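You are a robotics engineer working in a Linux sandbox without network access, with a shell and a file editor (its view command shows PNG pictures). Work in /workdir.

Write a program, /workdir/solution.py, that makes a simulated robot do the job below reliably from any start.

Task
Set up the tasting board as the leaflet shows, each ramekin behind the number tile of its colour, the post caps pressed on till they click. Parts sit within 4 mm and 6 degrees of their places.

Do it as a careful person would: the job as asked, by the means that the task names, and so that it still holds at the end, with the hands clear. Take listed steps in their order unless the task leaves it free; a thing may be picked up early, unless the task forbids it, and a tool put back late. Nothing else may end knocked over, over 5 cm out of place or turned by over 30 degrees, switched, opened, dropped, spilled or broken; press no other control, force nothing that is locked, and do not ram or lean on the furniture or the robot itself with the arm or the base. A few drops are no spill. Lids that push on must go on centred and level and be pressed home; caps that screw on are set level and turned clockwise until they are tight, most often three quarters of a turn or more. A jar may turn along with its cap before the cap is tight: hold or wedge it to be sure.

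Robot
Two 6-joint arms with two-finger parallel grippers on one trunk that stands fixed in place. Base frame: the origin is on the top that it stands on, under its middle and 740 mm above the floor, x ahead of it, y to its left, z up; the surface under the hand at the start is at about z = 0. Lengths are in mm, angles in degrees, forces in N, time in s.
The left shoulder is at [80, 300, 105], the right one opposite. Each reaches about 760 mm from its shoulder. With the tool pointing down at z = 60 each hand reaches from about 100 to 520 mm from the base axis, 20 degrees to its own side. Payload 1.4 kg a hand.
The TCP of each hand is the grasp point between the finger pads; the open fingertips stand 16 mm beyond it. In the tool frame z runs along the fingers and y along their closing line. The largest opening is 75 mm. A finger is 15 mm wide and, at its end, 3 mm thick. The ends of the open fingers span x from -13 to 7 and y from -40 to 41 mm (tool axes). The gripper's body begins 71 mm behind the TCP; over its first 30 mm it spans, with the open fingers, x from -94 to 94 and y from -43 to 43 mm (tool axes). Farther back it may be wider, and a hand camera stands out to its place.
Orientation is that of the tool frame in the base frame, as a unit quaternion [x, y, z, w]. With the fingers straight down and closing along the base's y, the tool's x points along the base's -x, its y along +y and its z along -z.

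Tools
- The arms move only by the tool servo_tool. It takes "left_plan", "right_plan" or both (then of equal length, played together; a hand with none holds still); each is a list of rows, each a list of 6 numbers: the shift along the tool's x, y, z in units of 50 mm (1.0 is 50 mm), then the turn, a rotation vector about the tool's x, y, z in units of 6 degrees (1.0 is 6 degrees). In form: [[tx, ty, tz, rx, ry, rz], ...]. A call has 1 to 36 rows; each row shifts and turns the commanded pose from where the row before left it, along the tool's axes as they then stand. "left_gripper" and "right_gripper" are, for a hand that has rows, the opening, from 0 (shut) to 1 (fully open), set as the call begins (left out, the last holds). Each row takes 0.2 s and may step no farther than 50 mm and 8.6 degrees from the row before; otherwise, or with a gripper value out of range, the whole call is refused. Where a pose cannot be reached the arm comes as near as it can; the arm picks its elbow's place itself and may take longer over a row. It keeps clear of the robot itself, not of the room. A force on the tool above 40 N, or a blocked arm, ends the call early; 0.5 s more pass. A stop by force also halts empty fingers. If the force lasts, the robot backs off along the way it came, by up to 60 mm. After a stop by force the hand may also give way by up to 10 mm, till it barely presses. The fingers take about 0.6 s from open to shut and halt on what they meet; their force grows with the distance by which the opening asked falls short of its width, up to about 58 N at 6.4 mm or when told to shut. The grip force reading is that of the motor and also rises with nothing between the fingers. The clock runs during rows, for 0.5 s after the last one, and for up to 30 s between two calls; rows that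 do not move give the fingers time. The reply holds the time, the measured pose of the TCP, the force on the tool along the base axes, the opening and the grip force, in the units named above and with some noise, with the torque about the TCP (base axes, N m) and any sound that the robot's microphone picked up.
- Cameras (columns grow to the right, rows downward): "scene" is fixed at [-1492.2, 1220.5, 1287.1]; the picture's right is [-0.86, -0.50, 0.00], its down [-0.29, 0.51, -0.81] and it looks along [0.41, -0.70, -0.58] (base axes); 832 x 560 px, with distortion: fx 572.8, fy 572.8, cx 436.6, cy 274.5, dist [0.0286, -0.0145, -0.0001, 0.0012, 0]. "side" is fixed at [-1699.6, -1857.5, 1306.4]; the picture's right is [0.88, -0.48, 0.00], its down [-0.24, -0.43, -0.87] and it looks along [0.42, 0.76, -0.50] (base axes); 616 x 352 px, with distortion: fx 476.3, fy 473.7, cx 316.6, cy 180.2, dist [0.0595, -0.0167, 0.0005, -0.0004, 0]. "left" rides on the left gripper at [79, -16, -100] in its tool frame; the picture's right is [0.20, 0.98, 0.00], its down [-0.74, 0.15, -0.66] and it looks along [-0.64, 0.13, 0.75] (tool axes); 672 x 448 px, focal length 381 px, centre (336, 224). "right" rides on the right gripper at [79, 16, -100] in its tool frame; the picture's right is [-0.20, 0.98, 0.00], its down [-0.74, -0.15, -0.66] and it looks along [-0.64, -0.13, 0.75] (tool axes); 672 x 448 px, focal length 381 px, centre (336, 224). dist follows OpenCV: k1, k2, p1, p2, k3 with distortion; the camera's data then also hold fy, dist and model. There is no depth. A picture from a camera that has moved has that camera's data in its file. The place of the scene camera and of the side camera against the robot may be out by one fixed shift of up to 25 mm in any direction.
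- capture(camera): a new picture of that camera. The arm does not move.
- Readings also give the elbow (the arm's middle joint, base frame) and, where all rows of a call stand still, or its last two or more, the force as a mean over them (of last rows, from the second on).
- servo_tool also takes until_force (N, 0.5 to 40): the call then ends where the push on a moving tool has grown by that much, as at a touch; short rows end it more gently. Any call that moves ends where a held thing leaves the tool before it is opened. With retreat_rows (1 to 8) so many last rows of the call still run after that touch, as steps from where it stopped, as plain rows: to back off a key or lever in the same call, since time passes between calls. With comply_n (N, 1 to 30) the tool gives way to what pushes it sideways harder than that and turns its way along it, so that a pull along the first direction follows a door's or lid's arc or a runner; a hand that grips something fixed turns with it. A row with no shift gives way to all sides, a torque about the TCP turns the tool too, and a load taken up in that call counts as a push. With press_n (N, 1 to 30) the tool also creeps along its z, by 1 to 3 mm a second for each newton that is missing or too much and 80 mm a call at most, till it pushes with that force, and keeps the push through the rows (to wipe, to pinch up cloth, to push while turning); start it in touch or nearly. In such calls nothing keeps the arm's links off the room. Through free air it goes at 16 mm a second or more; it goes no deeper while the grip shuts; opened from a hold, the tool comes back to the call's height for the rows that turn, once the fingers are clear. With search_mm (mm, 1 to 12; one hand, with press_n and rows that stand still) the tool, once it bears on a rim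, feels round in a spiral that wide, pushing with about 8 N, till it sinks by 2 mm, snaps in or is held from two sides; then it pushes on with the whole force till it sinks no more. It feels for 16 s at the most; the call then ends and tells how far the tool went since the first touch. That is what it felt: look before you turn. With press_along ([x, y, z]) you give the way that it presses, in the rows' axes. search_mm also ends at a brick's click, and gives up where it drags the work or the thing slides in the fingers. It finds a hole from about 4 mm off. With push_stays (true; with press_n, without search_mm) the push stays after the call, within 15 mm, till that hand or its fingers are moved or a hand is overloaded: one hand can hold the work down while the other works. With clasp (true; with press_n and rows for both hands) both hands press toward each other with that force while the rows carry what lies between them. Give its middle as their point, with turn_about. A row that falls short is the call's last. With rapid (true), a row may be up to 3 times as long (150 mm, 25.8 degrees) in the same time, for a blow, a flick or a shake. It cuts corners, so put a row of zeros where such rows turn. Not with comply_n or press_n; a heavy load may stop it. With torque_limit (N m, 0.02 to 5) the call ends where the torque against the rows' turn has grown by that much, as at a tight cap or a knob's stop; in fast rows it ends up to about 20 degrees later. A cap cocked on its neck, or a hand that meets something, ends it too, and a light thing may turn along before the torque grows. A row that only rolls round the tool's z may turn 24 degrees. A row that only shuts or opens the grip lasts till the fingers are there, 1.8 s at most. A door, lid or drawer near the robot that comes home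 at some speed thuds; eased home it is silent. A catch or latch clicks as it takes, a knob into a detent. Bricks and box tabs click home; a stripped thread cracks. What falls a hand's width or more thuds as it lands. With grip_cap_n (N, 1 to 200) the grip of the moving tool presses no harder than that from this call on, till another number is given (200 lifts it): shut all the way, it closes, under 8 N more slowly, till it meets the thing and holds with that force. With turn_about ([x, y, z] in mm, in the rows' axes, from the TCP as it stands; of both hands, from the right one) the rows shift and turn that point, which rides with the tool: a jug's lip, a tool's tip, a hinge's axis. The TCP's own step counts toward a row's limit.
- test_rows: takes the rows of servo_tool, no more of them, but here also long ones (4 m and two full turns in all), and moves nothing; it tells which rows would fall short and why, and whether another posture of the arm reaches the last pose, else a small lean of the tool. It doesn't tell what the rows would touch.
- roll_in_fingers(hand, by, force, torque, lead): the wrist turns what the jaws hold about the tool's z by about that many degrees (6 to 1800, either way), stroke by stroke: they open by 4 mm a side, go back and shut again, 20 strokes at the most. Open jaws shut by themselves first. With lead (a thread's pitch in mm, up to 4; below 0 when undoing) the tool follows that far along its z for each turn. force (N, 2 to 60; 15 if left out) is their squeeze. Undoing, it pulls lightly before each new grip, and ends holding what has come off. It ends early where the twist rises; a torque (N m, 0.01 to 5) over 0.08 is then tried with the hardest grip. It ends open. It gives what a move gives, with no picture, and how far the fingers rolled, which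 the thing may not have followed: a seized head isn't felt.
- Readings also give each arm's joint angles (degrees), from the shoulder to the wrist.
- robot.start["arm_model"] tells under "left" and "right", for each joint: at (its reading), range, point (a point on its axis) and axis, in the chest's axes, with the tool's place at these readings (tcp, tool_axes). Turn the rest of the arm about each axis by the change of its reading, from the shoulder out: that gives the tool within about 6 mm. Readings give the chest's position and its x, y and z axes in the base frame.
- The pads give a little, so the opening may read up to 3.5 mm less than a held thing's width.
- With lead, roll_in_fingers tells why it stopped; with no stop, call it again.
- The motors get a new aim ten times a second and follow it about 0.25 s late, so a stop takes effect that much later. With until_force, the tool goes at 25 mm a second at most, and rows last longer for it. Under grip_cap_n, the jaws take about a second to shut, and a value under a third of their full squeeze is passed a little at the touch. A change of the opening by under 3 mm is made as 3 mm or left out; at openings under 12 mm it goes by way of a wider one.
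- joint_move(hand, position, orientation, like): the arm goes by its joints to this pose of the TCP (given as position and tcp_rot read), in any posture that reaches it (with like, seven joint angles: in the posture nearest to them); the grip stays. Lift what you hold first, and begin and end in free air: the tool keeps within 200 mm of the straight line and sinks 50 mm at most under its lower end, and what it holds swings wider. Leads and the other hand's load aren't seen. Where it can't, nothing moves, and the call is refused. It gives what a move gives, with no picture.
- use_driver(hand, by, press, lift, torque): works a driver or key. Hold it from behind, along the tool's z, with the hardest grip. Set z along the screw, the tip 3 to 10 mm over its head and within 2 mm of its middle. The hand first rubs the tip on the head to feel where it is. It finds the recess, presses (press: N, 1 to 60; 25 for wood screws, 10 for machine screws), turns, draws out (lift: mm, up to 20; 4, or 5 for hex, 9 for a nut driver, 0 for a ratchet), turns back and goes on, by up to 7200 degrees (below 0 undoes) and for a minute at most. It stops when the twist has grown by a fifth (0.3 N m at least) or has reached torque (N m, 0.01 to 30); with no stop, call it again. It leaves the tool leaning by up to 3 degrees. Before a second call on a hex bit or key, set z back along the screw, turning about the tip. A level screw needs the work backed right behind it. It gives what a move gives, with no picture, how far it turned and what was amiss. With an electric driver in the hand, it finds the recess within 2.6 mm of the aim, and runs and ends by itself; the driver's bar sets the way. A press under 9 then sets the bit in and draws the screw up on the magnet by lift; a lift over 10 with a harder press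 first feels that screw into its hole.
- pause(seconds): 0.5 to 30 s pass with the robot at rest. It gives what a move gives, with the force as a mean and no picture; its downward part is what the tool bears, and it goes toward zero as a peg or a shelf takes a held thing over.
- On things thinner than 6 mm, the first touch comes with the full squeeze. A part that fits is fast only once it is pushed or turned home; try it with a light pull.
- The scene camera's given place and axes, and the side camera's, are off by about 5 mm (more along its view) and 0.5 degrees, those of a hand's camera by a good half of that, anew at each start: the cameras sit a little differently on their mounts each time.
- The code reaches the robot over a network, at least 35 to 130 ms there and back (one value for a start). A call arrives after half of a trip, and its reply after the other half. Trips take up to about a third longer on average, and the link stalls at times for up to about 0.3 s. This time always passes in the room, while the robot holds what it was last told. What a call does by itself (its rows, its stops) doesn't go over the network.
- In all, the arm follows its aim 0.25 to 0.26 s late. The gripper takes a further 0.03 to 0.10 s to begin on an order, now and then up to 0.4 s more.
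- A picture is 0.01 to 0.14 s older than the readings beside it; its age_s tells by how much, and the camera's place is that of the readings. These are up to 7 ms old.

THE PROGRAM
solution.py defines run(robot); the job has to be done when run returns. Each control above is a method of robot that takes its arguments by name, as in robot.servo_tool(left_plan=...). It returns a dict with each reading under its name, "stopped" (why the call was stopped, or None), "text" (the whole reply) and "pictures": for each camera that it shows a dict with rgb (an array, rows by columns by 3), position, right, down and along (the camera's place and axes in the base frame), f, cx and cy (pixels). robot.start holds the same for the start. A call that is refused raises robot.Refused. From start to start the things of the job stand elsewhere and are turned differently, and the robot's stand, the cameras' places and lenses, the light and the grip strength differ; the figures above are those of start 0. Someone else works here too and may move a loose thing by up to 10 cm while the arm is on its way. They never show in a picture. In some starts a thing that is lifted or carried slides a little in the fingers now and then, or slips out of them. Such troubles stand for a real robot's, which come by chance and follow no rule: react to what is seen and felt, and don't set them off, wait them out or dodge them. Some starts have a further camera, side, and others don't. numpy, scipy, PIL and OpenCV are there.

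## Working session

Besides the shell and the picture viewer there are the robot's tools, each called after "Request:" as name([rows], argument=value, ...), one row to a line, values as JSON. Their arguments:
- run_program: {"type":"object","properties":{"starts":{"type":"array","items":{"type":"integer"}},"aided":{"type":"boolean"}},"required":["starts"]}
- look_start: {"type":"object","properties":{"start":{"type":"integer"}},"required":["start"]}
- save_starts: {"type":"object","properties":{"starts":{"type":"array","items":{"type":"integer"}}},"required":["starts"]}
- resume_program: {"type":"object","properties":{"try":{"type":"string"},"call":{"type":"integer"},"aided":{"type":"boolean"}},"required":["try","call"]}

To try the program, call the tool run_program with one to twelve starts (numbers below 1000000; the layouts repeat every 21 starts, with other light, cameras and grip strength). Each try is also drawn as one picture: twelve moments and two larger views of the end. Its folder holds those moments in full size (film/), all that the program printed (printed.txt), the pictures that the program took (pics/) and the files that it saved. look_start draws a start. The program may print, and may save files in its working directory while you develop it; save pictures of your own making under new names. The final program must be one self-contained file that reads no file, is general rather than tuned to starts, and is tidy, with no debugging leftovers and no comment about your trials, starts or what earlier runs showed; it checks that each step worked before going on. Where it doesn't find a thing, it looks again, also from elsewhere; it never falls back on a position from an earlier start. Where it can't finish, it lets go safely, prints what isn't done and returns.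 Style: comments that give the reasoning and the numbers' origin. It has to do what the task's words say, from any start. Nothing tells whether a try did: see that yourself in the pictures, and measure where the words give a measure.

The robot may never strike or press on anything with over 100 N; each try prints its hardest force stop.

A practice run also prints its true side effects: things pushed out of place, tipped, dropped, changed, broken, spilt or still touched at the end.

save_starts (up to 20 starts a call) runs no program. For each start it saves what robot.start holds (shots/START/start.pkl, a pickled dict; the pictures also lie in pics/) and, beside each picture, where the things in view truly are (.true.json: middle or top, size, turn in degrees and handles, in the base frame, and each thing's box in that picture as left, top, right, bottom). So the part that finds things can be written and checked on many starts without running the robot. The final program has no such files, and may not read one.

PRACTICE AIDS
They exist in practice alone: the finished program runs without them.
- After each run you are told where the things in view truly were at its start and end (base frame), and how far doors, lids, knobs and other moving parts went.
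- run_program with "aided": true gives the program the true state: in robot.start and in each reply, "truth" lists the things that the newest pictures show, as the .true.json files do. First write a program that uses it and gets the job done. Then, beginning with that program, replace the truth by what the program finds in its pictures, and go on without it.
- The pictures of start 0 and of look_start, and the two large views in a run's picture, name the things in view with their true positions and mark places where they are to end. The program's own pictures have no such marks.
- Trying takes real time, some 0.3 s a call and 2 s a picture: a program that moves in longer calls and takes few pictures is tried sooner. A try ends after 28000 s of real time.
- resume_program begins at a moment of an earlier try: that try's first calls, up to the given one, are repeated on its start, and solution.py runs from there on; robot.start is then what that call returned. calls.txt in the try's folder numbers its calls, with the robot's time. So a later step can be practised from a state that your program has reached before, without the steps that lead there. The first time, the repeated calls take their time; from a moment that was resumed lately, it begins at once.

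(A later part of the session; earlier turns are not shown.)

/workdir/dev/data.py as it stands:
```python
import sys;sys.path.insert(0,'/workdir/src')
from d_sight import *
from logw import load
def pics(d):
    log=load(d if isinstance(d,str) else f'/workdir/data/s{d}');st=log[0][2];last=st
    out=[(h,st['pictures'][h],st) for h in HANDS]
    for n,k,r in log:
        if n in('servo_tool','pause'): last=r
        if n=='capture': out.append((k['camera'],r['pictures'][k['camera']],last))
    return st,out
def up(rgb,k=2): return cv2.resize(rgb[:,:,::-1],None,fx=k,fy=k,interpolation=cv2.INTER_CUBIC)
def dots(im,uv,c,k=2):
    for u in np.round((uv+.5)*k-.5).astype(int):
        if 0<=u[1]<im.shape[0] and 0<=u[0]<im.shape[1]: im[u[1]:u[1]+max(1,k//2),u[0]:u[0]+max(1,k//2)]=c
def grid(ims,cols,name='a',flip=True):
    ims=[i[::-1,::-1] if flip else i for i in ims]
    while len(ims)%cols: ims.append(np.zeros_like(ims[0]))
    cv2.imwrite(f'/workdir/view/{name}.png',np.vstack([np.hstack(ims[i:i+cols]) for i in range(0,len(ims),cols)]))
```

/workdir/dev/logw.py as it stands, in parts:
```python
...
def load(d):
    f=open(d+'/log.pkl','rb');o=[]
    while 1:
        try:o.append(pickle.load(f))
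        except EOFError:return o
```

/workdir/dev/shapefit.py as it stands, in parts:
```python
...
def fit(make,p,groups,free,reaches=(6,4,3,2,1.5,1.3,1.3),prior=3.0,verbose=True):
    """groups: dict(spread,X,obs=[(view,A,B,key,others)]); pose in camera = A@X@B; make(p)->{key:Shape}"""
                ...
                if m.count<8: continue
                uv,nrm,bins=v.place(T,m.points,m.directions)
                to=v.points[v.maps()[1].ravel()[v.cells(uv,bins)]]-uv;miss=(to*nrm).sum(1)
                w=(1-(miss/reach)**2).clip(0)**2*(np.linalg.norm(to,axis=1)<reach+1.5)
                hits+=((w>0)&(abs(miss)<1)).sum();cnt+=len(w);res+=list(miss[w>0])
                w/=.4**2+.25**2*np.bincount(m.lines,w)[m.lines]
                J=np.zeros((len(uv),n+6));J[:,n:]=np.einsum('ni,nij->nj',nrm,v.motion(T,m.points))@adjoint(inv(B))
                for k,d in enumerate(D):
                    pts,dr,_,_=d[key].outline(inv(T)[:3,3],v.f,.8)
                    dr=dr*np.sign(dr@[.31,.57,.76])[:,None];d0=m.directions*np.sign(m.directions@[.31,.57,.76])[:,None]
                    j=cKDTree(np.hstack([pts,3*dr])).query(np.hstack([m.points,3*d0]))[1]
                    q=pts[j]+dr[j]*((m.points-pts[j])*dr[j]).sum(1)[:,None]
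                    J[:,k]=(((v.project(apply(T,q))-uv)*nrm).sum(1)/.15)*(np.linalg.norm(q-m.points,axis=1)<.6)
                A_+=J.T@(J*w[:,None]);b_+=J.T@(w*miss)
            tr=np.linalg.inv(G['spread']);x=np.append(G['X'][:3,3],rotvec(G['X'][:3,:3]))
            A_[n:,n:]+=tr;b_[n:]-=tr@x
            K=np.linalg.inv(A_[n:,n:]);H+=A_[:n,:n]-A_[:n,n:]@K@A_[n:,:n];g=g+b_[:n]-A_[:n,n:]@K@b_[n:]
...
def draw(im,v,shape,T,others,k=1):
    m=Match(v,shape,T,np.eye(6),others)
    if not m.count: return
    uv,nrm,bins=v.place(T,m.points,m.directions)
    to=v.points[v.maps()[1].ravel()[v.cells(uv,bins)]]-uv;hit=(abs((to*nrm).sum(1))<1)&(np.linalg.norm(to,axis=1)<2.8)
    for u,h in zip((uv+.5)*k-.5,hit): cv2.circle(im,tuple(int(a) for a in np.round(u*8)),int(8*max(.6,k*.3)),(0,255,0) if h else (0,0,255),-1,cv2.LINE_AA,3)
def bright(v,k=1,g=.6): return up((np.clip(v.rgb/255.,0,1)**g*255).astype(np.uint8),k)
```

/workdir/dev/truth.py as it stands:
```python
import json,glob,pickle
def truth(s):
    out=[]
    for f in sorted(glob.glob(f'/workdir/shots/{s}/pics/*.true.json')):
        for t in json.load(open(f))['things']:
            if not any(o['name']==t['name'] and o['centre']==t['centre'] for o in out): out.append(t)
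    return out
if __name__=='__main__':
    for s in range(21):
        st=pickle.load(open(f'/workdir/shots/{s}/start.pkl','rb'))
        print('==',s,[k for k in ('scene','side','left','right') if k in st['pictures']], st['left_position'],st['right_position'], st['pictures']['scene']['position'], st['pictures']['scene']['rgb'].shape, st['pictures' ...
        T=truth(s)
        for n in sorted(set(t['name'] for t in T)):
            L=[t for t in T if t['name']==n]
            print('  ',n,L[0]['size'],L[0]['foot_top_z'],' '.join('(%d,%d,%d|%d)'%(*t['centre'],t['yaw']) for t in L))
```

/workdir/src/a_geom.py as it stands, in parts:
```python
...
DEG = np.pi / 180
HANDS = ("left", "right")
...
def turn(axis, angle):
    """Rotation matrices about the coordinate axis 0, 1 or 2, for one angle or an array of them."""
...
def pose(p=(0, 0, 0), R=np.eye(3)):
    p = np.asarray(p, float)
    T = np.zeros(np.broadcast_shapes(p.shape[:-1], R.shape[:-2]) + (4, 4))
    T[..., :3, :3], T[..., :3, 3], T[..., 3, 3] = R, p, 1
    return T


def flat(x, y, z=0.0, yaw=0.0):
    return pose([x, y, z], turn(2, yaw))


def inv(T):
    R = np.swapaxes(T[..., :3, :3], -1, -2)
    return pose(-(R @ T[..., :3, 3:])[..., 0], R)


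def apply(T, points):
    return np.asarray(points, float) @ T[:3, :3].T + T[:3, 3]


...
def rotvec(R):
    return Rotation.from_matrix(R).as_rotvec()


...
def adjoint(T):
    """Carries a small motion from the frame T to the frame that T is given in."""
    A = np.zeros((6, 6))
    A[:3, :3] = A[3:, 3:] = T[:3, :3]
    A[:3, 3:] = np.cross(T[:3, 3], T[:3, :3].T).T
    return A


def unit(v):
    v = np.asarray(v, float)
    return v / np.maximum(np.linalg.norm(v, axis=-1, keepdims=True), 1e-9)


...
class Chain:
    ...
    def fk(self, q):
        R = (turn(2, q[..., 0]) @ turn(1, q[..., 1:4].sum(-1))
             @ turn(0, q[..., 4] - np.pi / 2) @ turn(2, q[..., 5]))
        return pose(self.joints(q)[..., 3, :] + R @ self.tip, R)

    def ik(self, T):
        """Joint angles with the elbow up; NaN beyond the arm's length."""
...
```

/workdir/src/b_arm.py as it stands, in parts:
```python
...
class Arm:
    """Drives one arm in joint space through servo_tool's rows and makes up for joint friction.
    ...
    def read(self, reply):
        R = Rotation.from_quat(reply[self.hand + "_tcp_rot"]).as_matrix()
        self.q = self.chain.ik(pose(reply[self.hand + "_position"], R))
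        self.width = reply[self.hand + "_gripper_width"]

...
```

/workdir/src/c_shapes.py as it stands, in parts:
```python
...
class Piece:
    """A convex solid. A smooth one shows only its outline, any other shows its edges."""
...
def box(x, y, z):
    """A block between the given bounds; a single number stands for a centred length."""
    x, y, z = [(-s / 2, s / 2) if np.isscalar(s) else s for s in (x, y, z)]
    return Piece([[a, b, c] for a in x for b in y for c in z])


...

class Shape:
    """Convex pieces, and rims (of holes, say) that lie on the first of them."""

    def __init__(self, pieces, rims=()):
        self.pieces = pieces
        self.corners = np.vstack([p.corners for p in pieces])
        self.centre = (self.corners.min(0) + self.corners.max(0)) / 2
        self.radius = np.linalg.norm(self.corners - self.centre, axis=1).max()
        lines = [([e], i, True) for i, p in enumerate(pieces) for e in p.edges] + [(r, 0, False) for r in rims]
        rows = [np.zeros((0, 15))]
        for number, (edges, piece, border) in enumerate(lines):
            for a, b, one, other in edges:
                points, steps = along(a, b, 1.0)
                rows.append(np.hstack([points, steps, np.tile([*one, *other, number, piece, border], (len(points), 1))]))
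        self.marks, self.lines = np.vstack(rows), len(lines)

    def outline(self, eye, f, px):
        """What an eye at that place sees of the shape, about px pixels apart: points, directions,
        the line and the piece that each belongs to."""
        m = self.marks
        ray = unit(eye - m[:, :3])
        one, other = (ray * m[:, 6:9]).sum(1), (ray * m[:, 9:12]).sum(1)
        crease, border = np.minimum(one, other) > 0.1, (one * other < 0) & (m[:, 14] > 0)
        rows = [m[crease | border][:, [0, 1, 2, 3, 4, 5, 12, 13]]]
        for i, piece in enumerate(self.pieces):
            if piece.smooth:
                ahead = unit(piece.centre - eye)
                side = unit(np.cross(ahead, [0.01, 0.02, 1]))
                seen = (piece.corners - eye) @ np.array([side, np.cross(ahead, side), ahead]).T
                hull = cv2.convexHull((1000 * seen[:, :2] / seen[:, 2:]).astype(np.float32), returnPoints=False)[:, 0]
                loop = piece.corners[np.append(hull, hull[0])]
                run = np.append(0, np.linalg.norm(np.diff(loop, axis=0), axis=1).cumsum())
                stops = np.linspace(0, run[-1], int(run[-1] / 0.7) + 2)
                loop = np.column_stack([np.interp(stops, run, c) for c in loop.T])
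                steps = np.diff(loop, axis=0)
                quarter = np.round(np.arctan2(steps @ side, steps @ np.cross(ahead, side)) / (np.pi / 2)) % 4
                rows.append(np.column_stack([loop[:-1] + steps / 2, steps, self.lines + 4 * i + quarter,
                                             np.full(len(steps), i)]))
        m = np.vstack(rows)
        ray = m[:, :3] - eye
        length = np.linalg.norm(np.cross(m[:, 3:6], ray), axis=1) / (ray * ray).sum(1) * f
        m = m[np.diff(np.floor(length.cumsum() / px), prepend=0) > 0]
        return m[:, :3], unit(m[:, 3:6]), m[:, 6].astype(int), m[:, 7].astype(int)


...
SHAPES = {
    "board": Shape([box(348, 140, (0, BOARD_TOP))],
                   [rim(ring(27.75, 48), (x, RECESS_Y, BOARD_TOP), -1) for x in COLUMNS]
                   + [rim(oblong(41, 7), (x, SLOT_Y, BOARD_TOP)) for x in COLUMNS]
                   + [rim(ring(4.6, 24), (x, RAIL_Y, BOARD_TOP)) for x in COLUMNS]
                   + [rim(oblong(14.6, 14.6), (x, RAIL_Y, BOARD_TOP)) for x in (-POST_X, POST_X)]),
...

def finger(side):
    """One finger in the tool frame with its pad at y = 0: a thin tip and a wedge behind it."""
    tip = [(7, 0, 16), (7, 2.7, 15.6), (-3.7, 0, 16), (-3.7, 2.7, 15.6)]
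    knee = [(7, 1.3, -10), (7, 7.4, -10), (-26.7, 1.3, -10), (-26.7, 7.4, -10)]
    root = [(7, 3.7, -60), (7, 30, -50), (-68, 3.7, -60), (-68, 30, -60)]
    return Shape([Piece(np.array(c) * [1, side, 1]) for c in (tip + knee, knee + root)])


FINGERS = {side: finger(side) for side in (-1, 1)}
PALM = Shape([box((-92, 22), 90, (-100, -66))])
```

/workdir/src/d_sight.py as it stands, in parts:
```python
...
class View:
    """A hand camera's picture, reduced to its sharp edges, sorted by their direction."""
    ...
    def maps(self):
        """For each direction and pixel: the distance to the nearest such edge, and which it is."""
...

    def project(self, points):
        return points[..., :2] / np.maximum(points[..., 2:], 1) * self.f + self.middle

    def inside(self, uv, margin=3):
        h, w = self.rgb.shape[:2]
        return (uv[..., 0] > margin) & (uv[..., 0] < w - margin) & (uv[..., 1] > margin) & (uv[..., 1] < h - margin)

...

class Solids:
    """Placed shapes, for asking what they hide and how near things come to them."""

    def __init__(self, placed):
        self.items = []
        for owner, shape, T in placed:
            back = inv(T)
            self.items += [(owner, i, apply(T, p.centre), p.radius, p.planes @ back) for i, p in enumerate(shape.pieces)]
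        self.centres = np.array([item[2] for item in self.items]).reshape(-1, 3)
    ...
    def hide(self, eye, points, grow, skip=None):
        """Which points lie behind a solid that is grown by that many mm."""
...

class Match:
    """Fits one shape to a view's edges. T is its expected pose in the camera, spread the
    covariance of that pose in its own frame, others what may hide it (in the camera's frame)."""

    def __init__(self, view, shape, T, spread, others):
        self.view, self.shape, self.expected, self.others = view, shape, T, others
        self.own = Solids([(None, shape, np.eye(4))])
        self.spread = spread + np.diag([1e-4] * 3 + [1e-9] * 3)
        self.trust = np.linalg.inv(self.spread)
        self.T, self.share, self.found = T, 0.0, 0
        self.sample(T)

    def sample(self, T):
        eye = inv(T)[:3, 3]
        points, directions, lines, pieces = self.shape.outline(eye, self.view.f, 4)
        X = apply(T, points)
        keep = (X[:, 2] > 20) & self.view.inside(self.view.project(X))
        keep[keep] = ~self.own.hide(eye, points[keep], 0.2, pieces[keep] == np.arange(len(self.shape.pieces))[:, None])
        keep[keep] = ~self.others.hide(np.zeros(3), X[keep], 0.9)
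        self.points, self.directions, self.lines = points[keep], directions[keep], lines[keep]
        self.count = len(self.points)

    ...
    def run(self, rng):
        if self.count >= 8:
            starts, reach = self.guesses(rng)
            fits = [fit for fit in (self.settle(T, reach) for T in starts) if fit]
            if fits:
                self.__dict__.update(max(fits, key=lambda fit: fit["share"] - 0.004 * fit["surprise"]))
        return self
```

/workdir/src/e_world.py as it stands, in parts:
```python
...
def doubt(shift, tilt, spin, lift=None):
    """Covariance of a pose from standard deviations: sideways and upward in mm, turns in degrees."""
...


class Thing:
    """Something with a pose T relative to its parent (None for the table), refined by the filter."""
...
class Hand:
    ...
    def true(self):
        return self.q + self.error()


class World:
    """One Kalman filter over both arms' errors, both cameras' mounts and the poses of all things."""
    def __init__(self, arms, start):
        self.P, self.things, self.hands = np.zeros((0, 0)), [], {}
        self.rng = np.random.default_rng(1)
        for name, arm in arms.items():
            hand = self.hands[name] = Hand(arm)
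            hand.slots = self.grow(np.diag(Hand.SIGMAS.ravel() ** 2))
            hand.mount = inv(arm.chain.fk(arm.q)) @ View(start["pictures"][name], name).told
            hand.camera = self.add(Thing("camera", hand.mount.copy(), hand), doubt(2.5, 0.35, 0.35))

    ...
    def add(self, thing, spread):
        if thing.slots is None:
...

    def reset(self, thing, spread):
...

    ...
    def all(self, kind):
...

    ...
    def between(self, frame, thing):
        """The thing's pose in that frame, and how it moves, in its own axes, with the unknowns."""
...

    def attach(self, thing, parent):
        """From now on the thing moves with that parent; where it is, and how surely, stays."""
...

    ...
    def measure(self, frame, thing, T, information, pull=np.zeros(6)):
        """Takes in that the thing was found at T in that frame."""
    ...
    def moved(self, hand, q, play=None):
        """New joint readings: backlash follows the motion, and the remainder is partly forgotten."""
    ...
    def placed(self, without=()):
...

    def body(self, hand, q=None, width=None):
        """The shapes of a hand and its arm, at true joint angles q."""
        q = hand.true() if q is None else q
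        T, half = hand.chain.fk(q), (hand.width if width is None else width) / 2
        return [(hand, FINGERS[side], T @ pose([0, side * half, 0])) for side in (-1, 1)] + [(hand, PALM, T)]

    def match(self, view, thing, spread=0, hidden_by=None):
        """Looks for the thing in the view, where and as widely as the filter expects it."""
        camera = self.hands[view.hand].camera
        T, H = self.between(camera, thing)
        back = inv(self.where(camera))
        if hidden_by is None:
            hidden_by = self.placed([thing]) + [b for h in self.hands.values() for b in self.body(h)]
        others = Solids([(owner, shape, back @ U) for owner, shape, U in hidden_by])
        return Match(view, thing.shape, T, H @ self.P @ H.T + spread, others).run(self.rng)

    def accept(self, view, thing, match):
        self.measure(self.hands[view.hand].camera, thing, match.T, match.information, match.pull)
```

View /workdir/view/a.png

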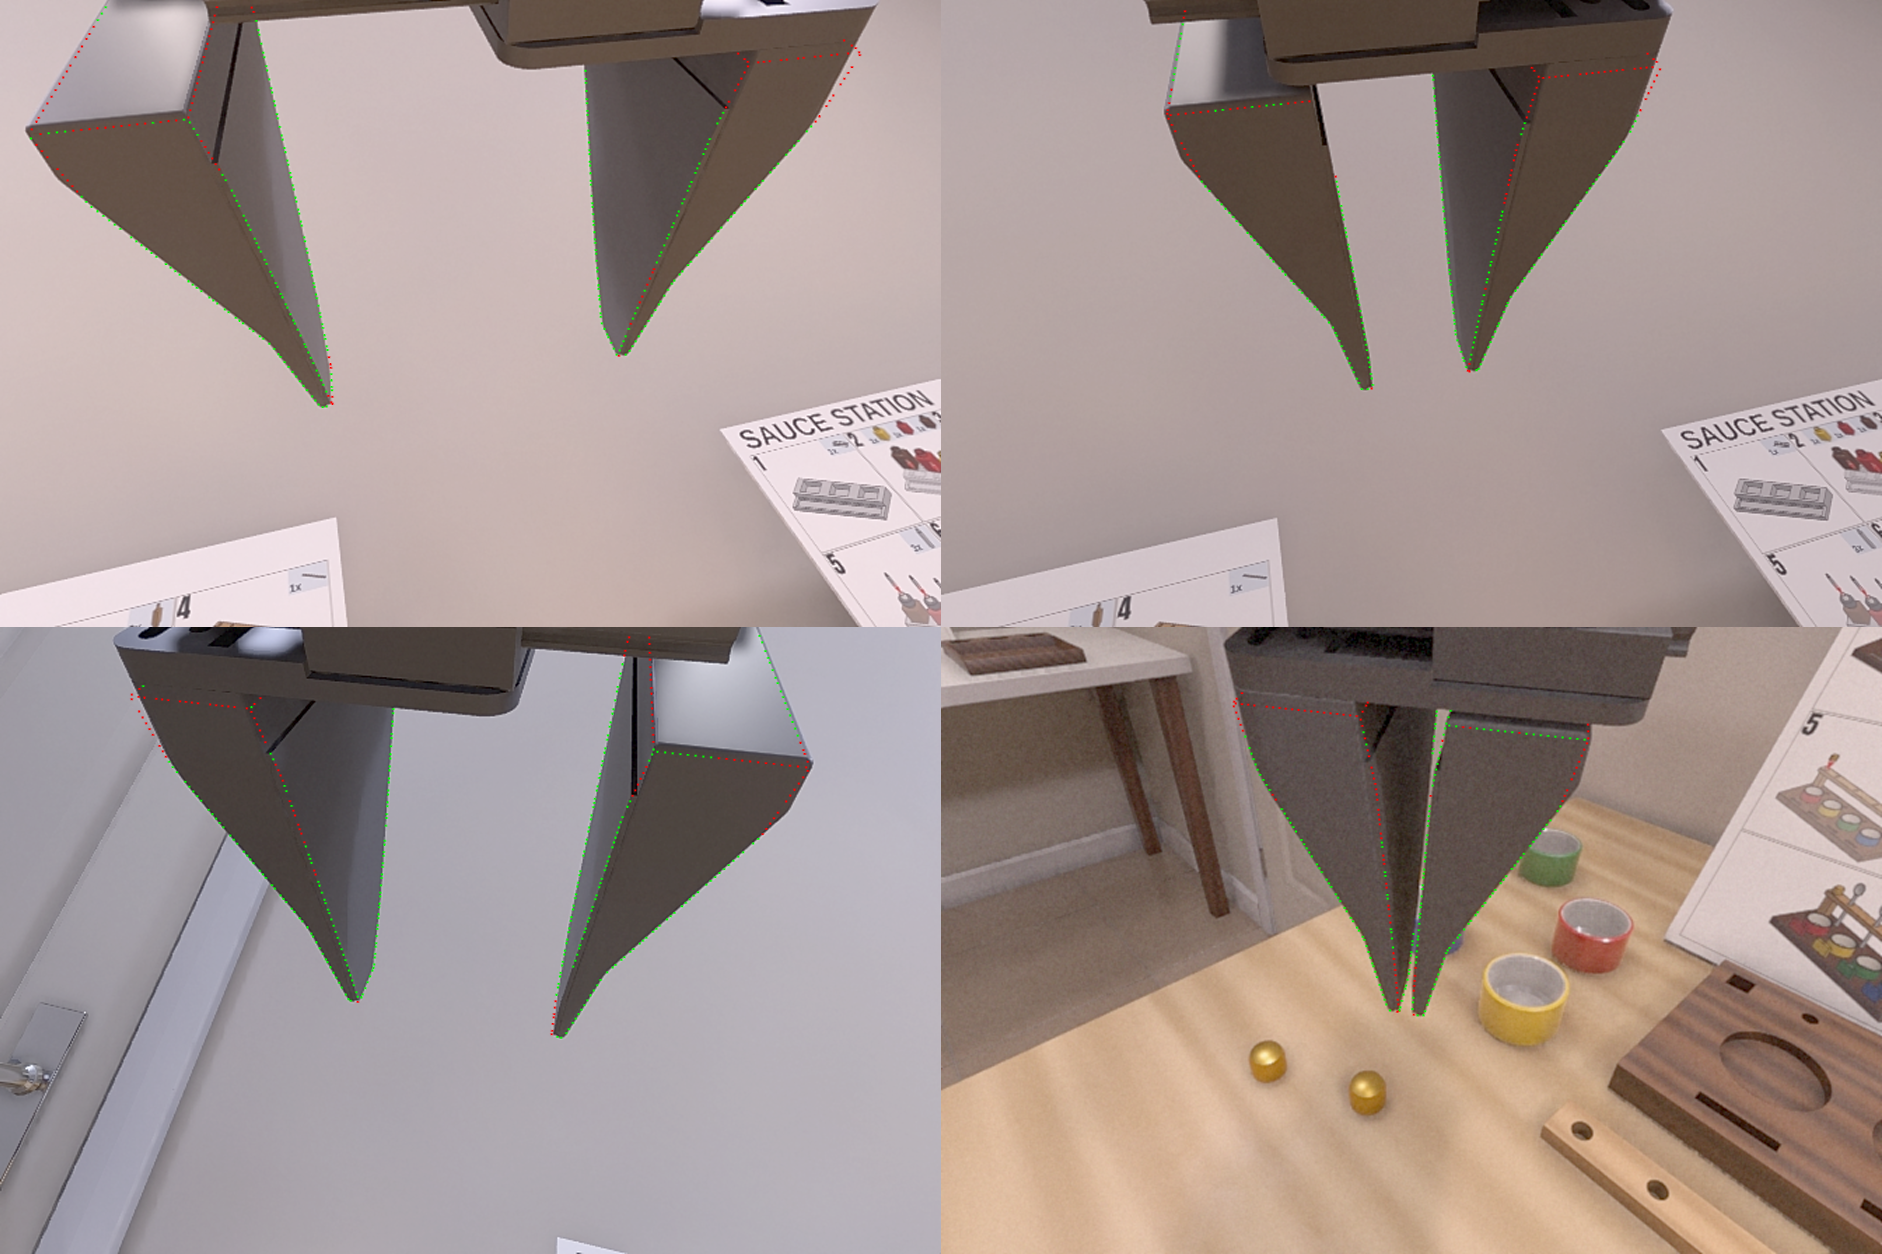

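```bash
cd /workdir/dev; cat > t8.py <<'E'
from shapefit import *
from e_world import doubt
def make(P):
    def fin(side,near):
        p={**P,**{k[:-1]:v for k,v in P.items() if k[-1]=='F' and not near}}
        inner=lambda z:p['i0']+(p['in']-p['i0'])*(16-z)/(16+55)
        back=lambda z:p['xt']+(p['xb']-p['xt'])*(16-z)/(16+55)
        rows=[[(x,y,z) for x in(p['x']+p['dx']*(16-z)/71,back(z)) for y in(inner(z),t)] for z,t in((p['zt'],p['tt']),(p['zk'],p['tk']),(p['zs'],p['ts']),(-62,p['tr']))]
        return Shape([Piece(np.array(c)*[1,side,1]) for c in(rows[0]+rows[1],rows[1]+rows[2]+rows[3])])
    return {(s,n):fin(s,n) for s in(-1,1) for n in(0,1)}
p={'x':7,'dx':0,'zt':16,'tt':2.6,'xt':-4.5,'zk':-11,'tk':7.2,'zs':-54,'xb':-64,'ts':24.3,'in':3,'tr':24.8,'i0':0}
p.update({k+'F':p[k] for k in('zk','tk','zs','ts','tr','xt','xb','x','zt','in','tt')});p.update(zsF=-51,tsF=23.3,trF=23.5)
groups=[]
def others(h,w,A,side):
    s=1 if h=='right' else -1
    def f(S,G): 
        M=A@G['X']
        return Solids([(0,S[-side,int(-side==s)],M@pose([0,-side*w/2,0])),(0,Shape([box((-5,9),sorted((s*(35-w/2),s*(-27-w/2))),(-75,-60)),box((-90,20),200,(-75,-59))]),M)])
    return f
for s in ['/workdir/runs/005_start0']+list(range(1,21)):
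    st,P=pics(s)
    for h in HANDS:
        L=[x for x in P if x[0]==h];L=L[1:5] if isinstance(s,str) else [L[0],L[5]]
        obs=[]
        for _,pic,r in L:
            v=View(pic,h);T=pose(st[h+'_position'],Rotation.from_quat(st[h+'_tcp_rot']).as_matrix());A=inv(View(st['pictures'][h],h).told)@T;w=r[h+'_gripper_width']
            obs+=[(v,A,pose([0,k*w/2,0]),(k,int(k==(1 if h=='right' else -1))),others(h,w,A,k)) for k in(-1,1)]
        groups.append(dict(X=np.eye(4),spread=adjoint(inv(A))@doubt(2,.3,.3)@adjoint(inv(A)).T,obs=obs,A=A))
for G in groups:
    v,A,B,k,o=G['obs'][0];S=make(p);both=Shape([Piece(apply(ob[2],pc.corners)) for ob in G['obs'][:2] for pc in S[ob[3]].pieces])
    m=Match(v,both,A,G['spread'],Solids([])).run(np.random.default_rng(0));G['X']=inv(A)@m.T
p=fit(make,p,groups,[k for k in p if k not in('x','zt')],(8,6,4,3,2,2,1.5,1.3))
X=np.array([np.append(U[:3,3],rotvec(U[:3,:3])/DEG) for U in[inv(G['A']@G['X']@inv(G['A'])) for G in groups]]);print(X[:2].round(2));print(X[::2].mean(0).round(2),X[1::2].mean(0).round(2),X.std(0).round(2))
ims=[];S=make(p)
for G,i in((groups[1],0),(groups[8],2)):
    v=G['obs'][i][0];im=bright(v,1.4)
    for v,A,B,k,o in G['obs'][i:i+2]: draw(im,v,S[k],A@G['X']@B,o(S,G),1.4)
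    ims.append(im)
grid(ims,2)
E
time OMP_NUM_THREADS=1 python3 t8.py
```

```text
8 share 0.68 rms 1.31
6 share 0.84 rms 1.00
4 share 0.84 rms 0.86
3 share 0.84 rms 0.73
2 share 0.85 rms 0.55
2 share 0.85 rms 0.52
1.5 share 0.85 rms 0.46
1.3 share 0.84 rms 0.43
dx=-0.02(0.07) tt=2.93(0.03) xt=-4.41(0.21) zk=-11.00(0.12) tk=7.75(0.04) zs=-53.49(2.77) xb=-70.42(0.47) ts=25.52(1.16) in=3.48(0.05) tr=24.80(3.00) i0=-0.28(0.01) zkF=-10.72(0.17) tkF=7.36(0.05) zsF=-50.76(2.77) tsF=23.89(1.15) trF=23.50(3.00) xtF=-4.83(0.15) xbF=-69.33(0.32) xF=7.05(0.05) ztF=16.05(0.08) inF=2.79(0.06) ttF=2.67(0.03)
[[-2.97 -1.13  0.8  -0.06 -0.08  0.05]
 [ 0.76 -3.62  0.28  0.12 -0.21 -0.35]]
[-0.27 -1.44 -0.74  0.06  0.05  0.18] [-1.14 -1.12 -0.42  0.15  0.02 -0.11] [1.79 1.79 3.1  0.17 0.17 0.2 ]
real	0m41.205s
user	0m37.714s
sys	0m3.890s
```

View /workdir/view/a.png

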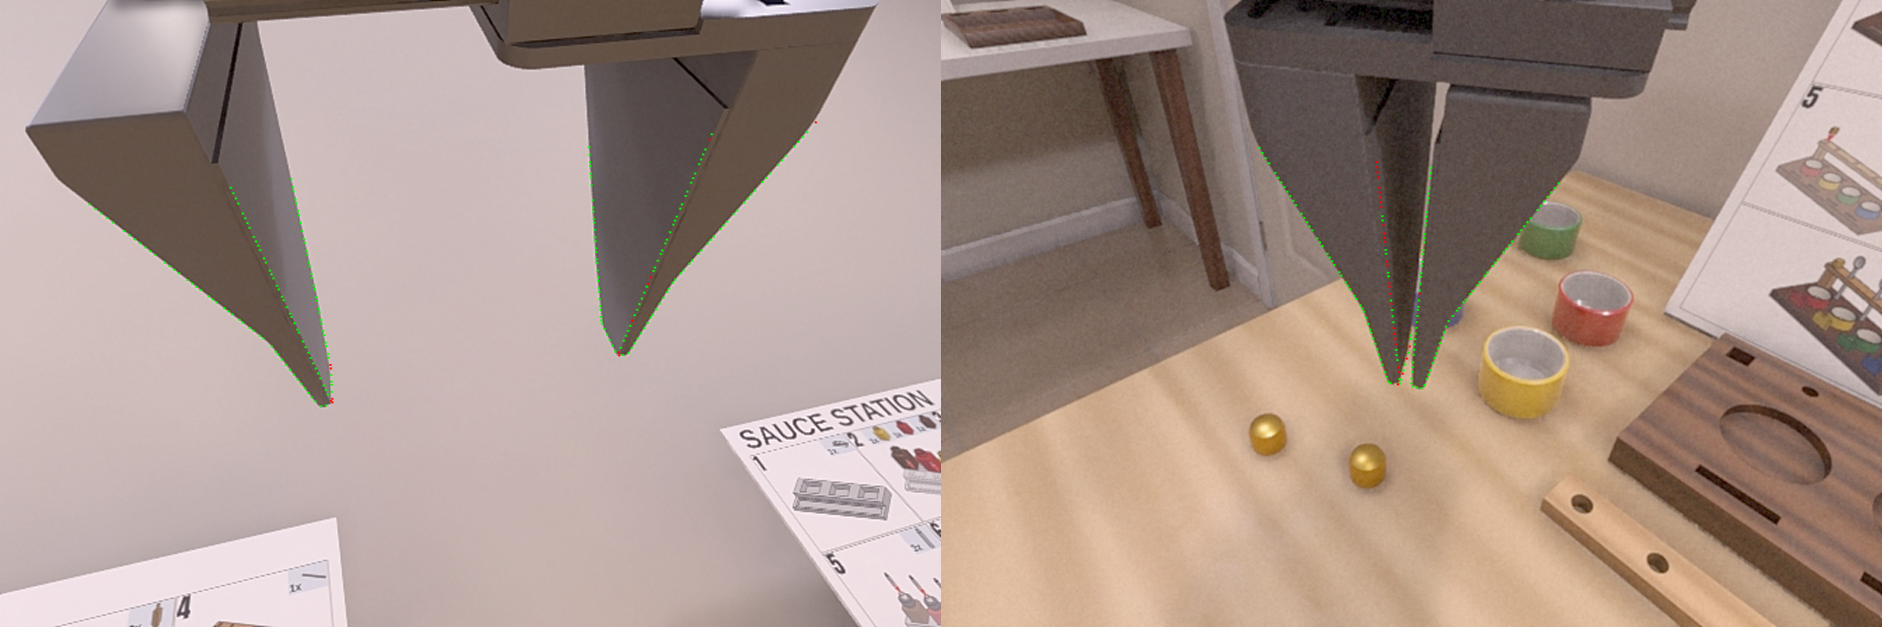

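```bash
cd /workdir/src; python3 - <<'E'
s=open('c_shapes.py').read()
i=s.index('def finger(side)')
s=s[:i]+'''def finger(side):
    """One finger in the tool frame with its pad at y = 0: a thin tip and a wedge behind it."""
    tip, knee, root = ([(x, side * y, z) for x in (5.8, 0.92 * z - 20.2) for y in (0.47 - 0.048 * z, outer)]
                       for z, outer in ((15.6, 2.8), (-11.3, 7.55), (-52, 24.7)))
    return Shape([Piece(tip + knee), Piece(knee + root)])


FINGERS = {side: finger(side) for side in (-1, 1)}
SLIDES = {side: Shape([box((-76, 6), (3 * side, 25 * side), (-62, -52)),
                       box((-80, 6), (-35 * side, 25 * side), (-72, -62))]) for side in (-1, 1)}
PALM = Shape([box((-94, 7), 90, (-80, -70)), box((-94, 24), 90, (-101, -80)), box((-76, -12), 64, (-170, -101))])
CAMERA = Shape([box(28, 28, (-26, 3))])  # in the camera's own frame
'''
s=s.replace('''        self.marks, self.lines = np.vstack(rows), len(lines)
''','''        self.marks, self.lines = np.vstack(rows), len(lines)
        self.solid, self.glimpses = Solids([(None, self, np.eye(4))]), {}
''')
s=s.replace('''        return m[:, :3], unit(m[:, 3:6]), m[:, 6].astype(int), m[:, 7].astype(int)
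''','''        m = m[~self.solid.hide(eye, m[:, :3], 0.2, m[:, 7] == np.arange(len(self.pieces))[:, None])]
        return m[:, :3], unit(m[:, 3:6]), m[:, 6].astype(int)

    def glimpse(self, eyes, count):
        """That many outline points and directions for each eye, cached by the way it looks."""
        keys, which = np.unique(np.round(unit(eyes - self.centre) * 4) @ [1, 9, 81], return_inverse=True)
        for k, key in enumerate(keys):
            if (key, count) not in self.glimpses:
                eye = self.centre + 400 * unit(eyes[which == k] - self.centre).mean(0)
                marks = np.hstack(self.outline(eye, 380, 2)[:2]).astype(np.float32)
                self.glimpses[key, count] = marks[np.linspace(0, len(marks) - 1, count).astype(int)]
        return np.array([self.glimpses[key, count] for key in keys])[which]
''')
s=s.replace("points, directions,\n        the line and the piece that each belongs to.","points, directions\n        and the line that each belongs to.")
d=open('d_sight.py').read()
i=d.index('class Solids');j=d.index('class Match')
sol=d[i:j];d=d[:i]+d[j:]
s=s.replace('class Shape:',sol+'class Shape:')
open('c_shapes.py','w').write(s)
d=d.replace("        self.own = Solids([(None, shape, np.eye(4))])\n","")
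d=d.replace('''        eye = inv(T)[:3, 3]
        points, directions, lines, pieces = self.shape.outline(eye, self.view.f, 4)
''','''        points, directions, lines = self.shape.outline(inv(T)[:3, 3], self.view.f, 4)
''')
d=d.replace('''        keep[keep] = ~self.own.hide(eye, points[keep], 0.2, pieces[keep] == np.arange(len(self.shape.pieces))[:, None])
''','')
d=d.replace('''    def project(self, points):''','''    def covered(self, placed):
        """Which pixels the placed shapes (in the camera's frame) cover."""
        mask = np.zeros(self.rgb.shape[:2], np.uint8)
        for _, shape, T in placed:
            for piece in shape.pieces:
                X = apply(T, piece.corners)
                if (X[:, 2] > 10).all():
                    cv2.fillConvexPoly(mask, cv2.convexHull(self.project(X).round().astype(np.int32)), 1)
        return mask > 0

    def evidence(self, shape, seeds, shifts, reach):
        """How much better than by chance the shape's outline meets edges within reach pixels, for
        each pose (in the camera's frame) and each shift of it. What is hidden counts as nothing."""
        if reach not in self.cache:
            near = (1 - self.maps()[0][:, ::2, ::2] / np.float32(4 * reach)).clip(0, None)
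            gain = np.array([n - 0.8 * cv2.blur(n, (31, 31)) - 0.15 for n in near])
            gain[:, cv2.dilate(self.covered(self.hands).astype(np.uint8), np.ones((9, 9)))[::2, ::2] > 0] = 0
            gain[:, [0, -1]] = gain[:, :, [0, -1]] = 0
            self.cache[reach] = (100 * gain).astype(np.int8)
        gain, score = self.cache[reach], np.zeros((len(seeds), len(shifts)))
        centres = seeds[:, :3, :3] @ shape.centre + seeds[:, :3, 3]
        seen = (centres[:, 2] > 70) & self.inside(self.project(centres), -150 * (shape.radius + 80) / centres[:, 2])
        for batch in np.array_split(np.flatnonzero(seen), 1 + seen.sum() * len(shifts) // 5000):
            if len(batch):
                T = seeds[batch].astype(np.float32)
                marks = shape.glimpse(inv(T)[:, :3, 3], 48 if len(shifts) > 1 else 120)
                X = T[:, :3, :3] @ marks[..., :3].transpose(0, 2, 1) + T[:, :3, 3:]
                D = T[:, :3, :3] @ marks[..., 3:].transpose(0, 2, 1)
                run = D[:, :2] * X[:, 2:] - X[:, :2] * D[:, 2:]
                bins = np.round(np.arctan2(run[:, 0], -run[:, 1]) / np.pi * self.BINS).astype(np.int32) % self.BINS
                x, y, z = (X[:, None, k] + shifts[:, k, None].astype(np.float32) for k in range(3))
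                scale = np.float32(self.f / 2) / z.clip(20, None)
                u, v = ((c * scale + np.float32(m / 2 + 0.5)).clip(0, n - 1).astype(np.int32)
                        for c, m, n in zip((x, y), self.middle, gain.shape[:0:-1]))
                score[batch] = gain.ravel()[(bins[:, None] * gain.shape[1] + v) * gain.shape[2] + u].mean(2)
        return score / np.maximum(centres[:, 2:], 300) * 3  # far views tell less

    def project(self, points):''')
open('d_sight.py','w').write(d)

e=open('e_world.py').read()
e=e.replace("doubt(2.5, 0.35, 0.35))","doubt(2.0, 0.25, 0.25, 3.2))")
i=e.index('    def body(')
e=e[:i]+'''    def body(self, hand, q=None, width=None):
        """The shapes of a hand and its arm, at true joint angles q."""
        q = hand.true() if q is None else q
        T, half = hand.chain.fk(q), (hand.width if width is None else width) / 2
        return ([(hand, shapes[side], T @ pose([0, side * half, 0])) for shapes in (FINGERS, SLIDES) for side in (-1, 1)]
                + [(hand, PALM, T), (hand.camera, CAMERA, T @ hand.camera.T)])

    def register(self, view):
        """Gives a new view a place of its own in the filter, so that it can be used later on."""
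        hand = self.hands[view.hand]
        self.moved(hand, hand.chain.ik(view.told @ inv(hand.mount)))
        view.eye = self.eyes.pop(0) if len(self.eyes) == 24 else self.add(Thing("eye", None), np.zeros((6, 6)))
        view.eye.T, view.eye.parent = np.eye(4), hand.camera
        self.reset(view.eye, np.zeros((6, 6)))
        self.attach(view.eye, None)
        self.eyes.append(view.eye)
        back = inv(view.eye.T)
        view.hands = [(owner, shape, back @ T) for h in self.hands.values() for owner, shape, T in self.body(h)
                      if owner is not hand.camera]
        return view

    def see_fingers(self, view):
        """The fingers show where the camera really sits on its hand."""
        hand = self.hands[view.hand]
        both = Shape([Piece(p.corners + [0, side * hand.width / 2, 0]) for side in (-1, 1) for p in FINGERS[side].pieces])
        T, H = self.between(hand.camera, hand)
        others = Solids([item for item in view.hands if item[1] in SLIDES.values()])
        match = Match(view, both, T, H @ self.P @ H.T + doubt(0.3, 0.1, 0.1), others).run(self.rng)
        if match.share > 0.5:
            self.measure(hand.camera, hand, match.T, match.information / 2, match.pull / 2)
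        return match

    def match(self, view, thing, spread=0):
        """Looks for the thing in the view, where and as widely as the filter expects it."""
        T, H = self.between(view.eye, thing)
        back = inv(view.eye.T)
        others = Solids([(owner, shape, back @ U) for owner, shape, U in self.placed([thing])] + view.hands)
        return Match(view, thing.shape, T, H @ self.P @ H.T + spread, others).run(self.rng)

    def accept(self, view, thing, match):
        self.measure(view.eye, thing, match.T, match.information, match.pull)

    def sweep(self, shape, views, low, high, yaws, rest=np.eye(4), count=4):
        """The likeliest poses of a shape that rests anywhere between the corners low and high,
        turned anyhow within yaws: a coarse grid first, then ever finer tries round the best."""
        step, backs = 8, [inv(view.eye.T) for view in views]
        arm = np.linalg.norm(apply(rest, shape.corners)[:, :2], axis=1).max()
        spin = np.arange(*yaws, min(0.4, 1.4 * step / arm)) if yaws[1] > yaws[0] else np.array(yaws[:1])
        seeds = np.stack(np.meshgrid(*[np.arange(a, b + 7 * step, 8 * step) for a, b in zip(low, high)], spin), -1).reshape(-1, 3)
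        shifts = np.stack(np.meshgrid(*[np.arange(-3.5, 4) * step] * 2, [0]), -1).reshape(-1, 3)
        for reach in (12, 7, 4):
            T = pose(seeds * [1, 1, 0], turn(2, seeds[:, 2])) @ rest
            score = sum(view.evidence(shape, back @ T, shifts @ back[:3, :3].T, reach) for view, back in zip(views, backs))
            best = np.argsort(-score.ravel())[:3000]
            tries, score = seeds[best // len(shifts)] + shifts[best % len(shifts)], score.ravel()[best]
            peaks, free = [], np.ones(len(tries), bool)
            while free.any() and len(peaks) < (count if reach == 4 else 8 * reach):
                peaks.append(free.argmax())
                free &= np.linalg.norm((tries - tries[peaks[-1]]) * [1, 1, arm], axis=1) > (20 if reach == 4 else reach)
            jitter = self.rng.standard_normal((40, 3)) * [1, 1, (len(spin) > 1) / arm] * reach / 3
            seeds, shifts = (tries[peaks, None] + jitter).reshape(-1, 3), np.zeros((1, 3))
        return [(flat(x, y, 0, yaw) @ rest, s) for (x, y, yaw), s in zip(tries[peaks], score[peaks])]
'''
e=e.replace("self.P, self.things, self.hands = np.zeros((0, 0)), [], {}","self.P, self.things, self.hands, self.eyes = np.zeros((0, 0)), [], {}, []")
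open('e_world.py','w').write(e)
E
cd ../dev; sed -i 's/pts,dr,_,_=d/pts,dr,_=d/' shapefit.py
cat > off.py <<'E'
from shapefit import *
from e_world import *
from truth import truth
import time,pickle
class R: pass
def world(st):
    r=R();r.start=st;A={h:Arm(r,h) for h in HANDS};return World(A,st)
def replay(s):
    """yields (world, view) while replaying a log"""
    log=load(s if isinstance(s,str) else f'/workdir/data/s{s}');st=log[0][2];W=world(st)
    for h in HANDS: yield W,W.register(View(st['pictures'][h],h))
    for n,k,r in log:
        if n=='servo_tool':
            for h,H in W.hands.items(): H.arm.read(r);H.width=H.arm.width;W.moved(H,H.arm.q)
        if n=='capture': yield W,W.register(View(r['pictures'][k['camera']],k['camera']))
def tr(s,name): return [t for t in truth(s) if t['name']==name]
E
cat > t9.py <<'E'
from off import *
for s in map(int,sys.argv[1:]):
    B=tr(s,'tasting board')[0];out='%d %s %d |'%(s,B['centre'][:2],B['yaw'])
    for i,(W,v) in enumerate(replay(s)):
        if i<2: out+=' f%.2f'%W.see_fingers(v).share
        if i in(2,3,8,9):
            t=time.time();c=W.sweep(SHAPES['board'],[v],(200,-300),(650,300),(-135*DEG,-45*DEG));t1=time.time()-t
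            L=[]
            for T,sc in c:
                b=W.add(Thing('board',T),doubt(25,.05,4,.1));m=W.match(v,b);W.things.remove(b)
                L.append((m.share,m.count,np.linalg.norm((v.eye.T@m.T)[:2,3]-B['centre'][:2]),sc))
            out+=' | '+' '.join('%.2f/%d'%(a,d) for a,n,d,sc in L)
    print(out,'%.1f %.1f'%(t1,time.time()-t))
E
(OMP_NUM_THREADS=1 python3 t9.py 0 1 2 3 4 5 6 7 8 9 10 > /tmp/a.txt &  OMP_NUM_THREADS=1 python3 t9.py 11 12 13 14 15 16 17 18 19 20 > /tmp/b.txt; wait); cat /tmp/a.txt /tmp/b.txt
```

```text
0 [449.0, 32.0] -82 | f0.76 f0.91 | 0.86/8 0.86/8 0.62/12 0.40/91 | 0.85/9 0.85/9 0.77/70 0.85/9 | 0.87/13 0.87/13 0.87/13 0.87/13 | 0.81/15 0.81/95 0.59/64 0.81/15 0.3 1.1
1 [432.0, -46.0] -102 | f0.88 f0.75 | 0.87/5 0.88/5 0.44/287 0.87/5 | 0.89/5 0.41/127 0.69/79 0.70/79 | 0.62/141 0.95/12 0.62/141 0.55/133 | 0.88/14 0.88/14 0.88/14 0.53/144 0.3 1.0
2 [428.0, -105.0] -99 | f0.79 f0.84 | 0.87/18 0.74/31 0.87/18 0.87/18 | 0.83/19 0.82/19 0.83/19 0.64/84 | 0.98/2 0.89/2 0.63/5 0.69/150 | 0.75/3 0.75/3 0.75/3 0.56/152 0.2 0.9
3 [471.0, 95.0] -100 | f0.80 f0.76 | 0.85/13 0.85/13 0.87/13 0.85/13 | 0.85/16 0.85/16 0.85/14 0.85/16 | 0.86/22 0.85/22 0.58/92 0.87/22 | 0.88/17 0.88/17 0.83/16 0.88/17 0.2 0.9
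4 [441.0, 168.0] -98 | f0.77 f0.90 | 0.84/10 0.84/10 0.74/67 0.84/10 | 0.83/9 0.82/9 0.82/9 0.82/9 | 0.77/27 0.49/169 0.76/27 0.46/100 | 0.84/27 0.84/26 0.83/27 0.18/544 0.2 0.9
5 [412.0, 14.0] -93 | f0.71 f0.78 | 0.80/20 0.62/97 0.80/20 0.80/20 | 0.88/22 0.61/53 0.71/102 0.88/22 | 0.87/11 0.87/11 0.60/19 0.35/78 | 0.79/11 0.77/11 0.78/11 0.56/164 0.2 1.0
6 [440.0, -16.0] -106 | f0.64 f0.73 | 0.83/10 0.82/10 0.83/10 0.83/10 | 0.80/9 0.69/77 0.82/79 0.68/157 | 0.97/2 0.62/12 0.64/12 0.45/146 | 0.93/5 0.92/5 0.93/5 0.93/5 0.2 1.0
7 [334.0, -21.0] -92 | f0.80 f0.73 | 0.98/22 0.98/22 0.56/94 0.98/22 | 0.98/23 0.99/23 0.63/19 0.99/23 | 0.99/3 0.48/11 0.70/7 0.99/3 | 1.00/7 1.00/7 1.00/7 0.60/82 0.2 1.3
8 [362.0, 23.0] -90 | f0.76 f0.94 | 0.94/9 0.67/85 0.96/9 0.54/165 | 0.97/9 0.54/229 0.97/9 0.96/9 | 0.97/7 0.97/7 0.59/86 0.57/70 | 0.97/7 0.96/7 0.43/380 0.42/320 0.2 0.9
9 [444.0, 54.0] -77 | f0.82 f0.83 | 0.89/6 0.57/2 0.57/2 0.89/6 | 0.82/3 0.82/3 0.70/86 0.71/86 | 0.82/7 0.83/8 0.66/91 0.81/7 | 0.78/6 0.59/69 0.79/87 0.79/6 0.2 0.8
10 [445.0, -30.0] -91 | f0.82 f0.75 | 0.75/13 0.76/13 0.58/91 0.75/14 | 0.70/15 0.73/21 0.71/15 0.53/155 | 0.83/19 0.85/19 0.83/19 0.59/98 | 0.82/21 0.83/101 0.82/21 0.72/21 0.3 1.0
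11 [425.0, 42.0] -78 | f0.85 f0.75 | 0.38/89 0.37/195 0.43/162 0.41/159 | 0.84/25 0.84/25 0.84/25 0.53/100 | 0.84/4 0.84/4 0.84/4 0.79/9 | 0.83/0 0.80/80 0.83/0 0.83/0 0.3 1.1
12 [405.0, -18.0] -96 | f0.75 f0.73 | 0.52/19 0.49/18 0.49/19 0.52/18 | 0.87/19 0.59/58 0.87/19 0.87/19 | 0.81/16 0.49/17 0.80/16 0.80/16 | 0.87/14 0.87/14 0.34/159 0.56/73 0.3 1.2
13 [435.0, 34.0] -76 | f0.83 f0.60 | 0.93/13 0.93/13 0.41/123 0.36/204 | 0.81/18 0.81/18 0.81/18 0.81/18 | 0.81/25 0.80/25 0.81/25 0.78/27 | 0.80/25 0.78/104 0.80/25 0.79/25 0.2 1.0
14 [440.0, 37.0] -75 | f0.88 f0.71 | 0.90/14 0.89/14 0.58/11 0.49/165 | 0.79/13 0.64/91 0.80/13 0.80/13 | 0.85/1 0.85/1 0.83/1 0.85/1 | 0.83/3 0.67/78 0.80/76 0.83/3 0.2 0.8
15 [446.0, 11.0] -90 | f0.76 f0.78 | 0.86/6 0.51/7 0.87/6 0.48/162 | 0.84/4 0.81/79 0.84/4 0.80/79 | 0.93/3 0.93/3 0.40/123 0.41/331 | 0.83/7 0.83/7 0.78/78 0.73/152 0.2 0.7
16 [442.0, 33.0] -78 | f0.81 f0.71 | 0.99/6 0.70/11 0.99/6 0.85/5 | 0.85/6 0.85/6 0.56/170 0.50/146 | 0.86/12 0.86/12 0.62/92 0.86/12 | 0.81/9 0.71/65 0.82/89 0.81/9 0.2 0.9
17 [484.0, 70.0] -107 | f0.72 f0.84 | 0.44/214 0.55/71 0.27/13 0.40/238 | 0.80/29 0.51/114 0.47/173 0.31/23 | 0.94/257 0.88/272 0.86/270 0.90/265 | 0.89/26 0.90/26 0.90/26 0.38/23 0.2 0.8
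18 [401.0, 32.0] -78 | f0.76 f0.75 | 0.96/22 0.96/22 0.46/99 0.96/22 | 0.93/20 0.54/98 0.93/20 0.52/179 | 0.89/6 0.88/6 0.89/6 0.89/6 | 0.90/6 0.62/70 0.90/6 0.58/68 0.2 0.8
19 [418.0, 25.0] -76 | f0.87 f0.74 | 0.97/7 0.97/7 0.44/118 0.43/127 | 0.92/13 0.59/69 0.92/13 0.52/164 | 0.84/4 0.84/4 0.84/4 0.85/4 | 0.84/3 0.79/77 0.84/3 0.64/77 0.2 0.9
20 [423.0, -33.0] -86 | f0.87 f0.84 | 0.91/22 0.56/101 0.49/101 0.65/23 | 0.83/21 0.82/21 0.83/21 0.38/22 | 0.71/12 0.85/13 0.85/13 0.43/92 | 0.85/15 0.63/89 0.85/15 0.85/15 0.2 0.8
```

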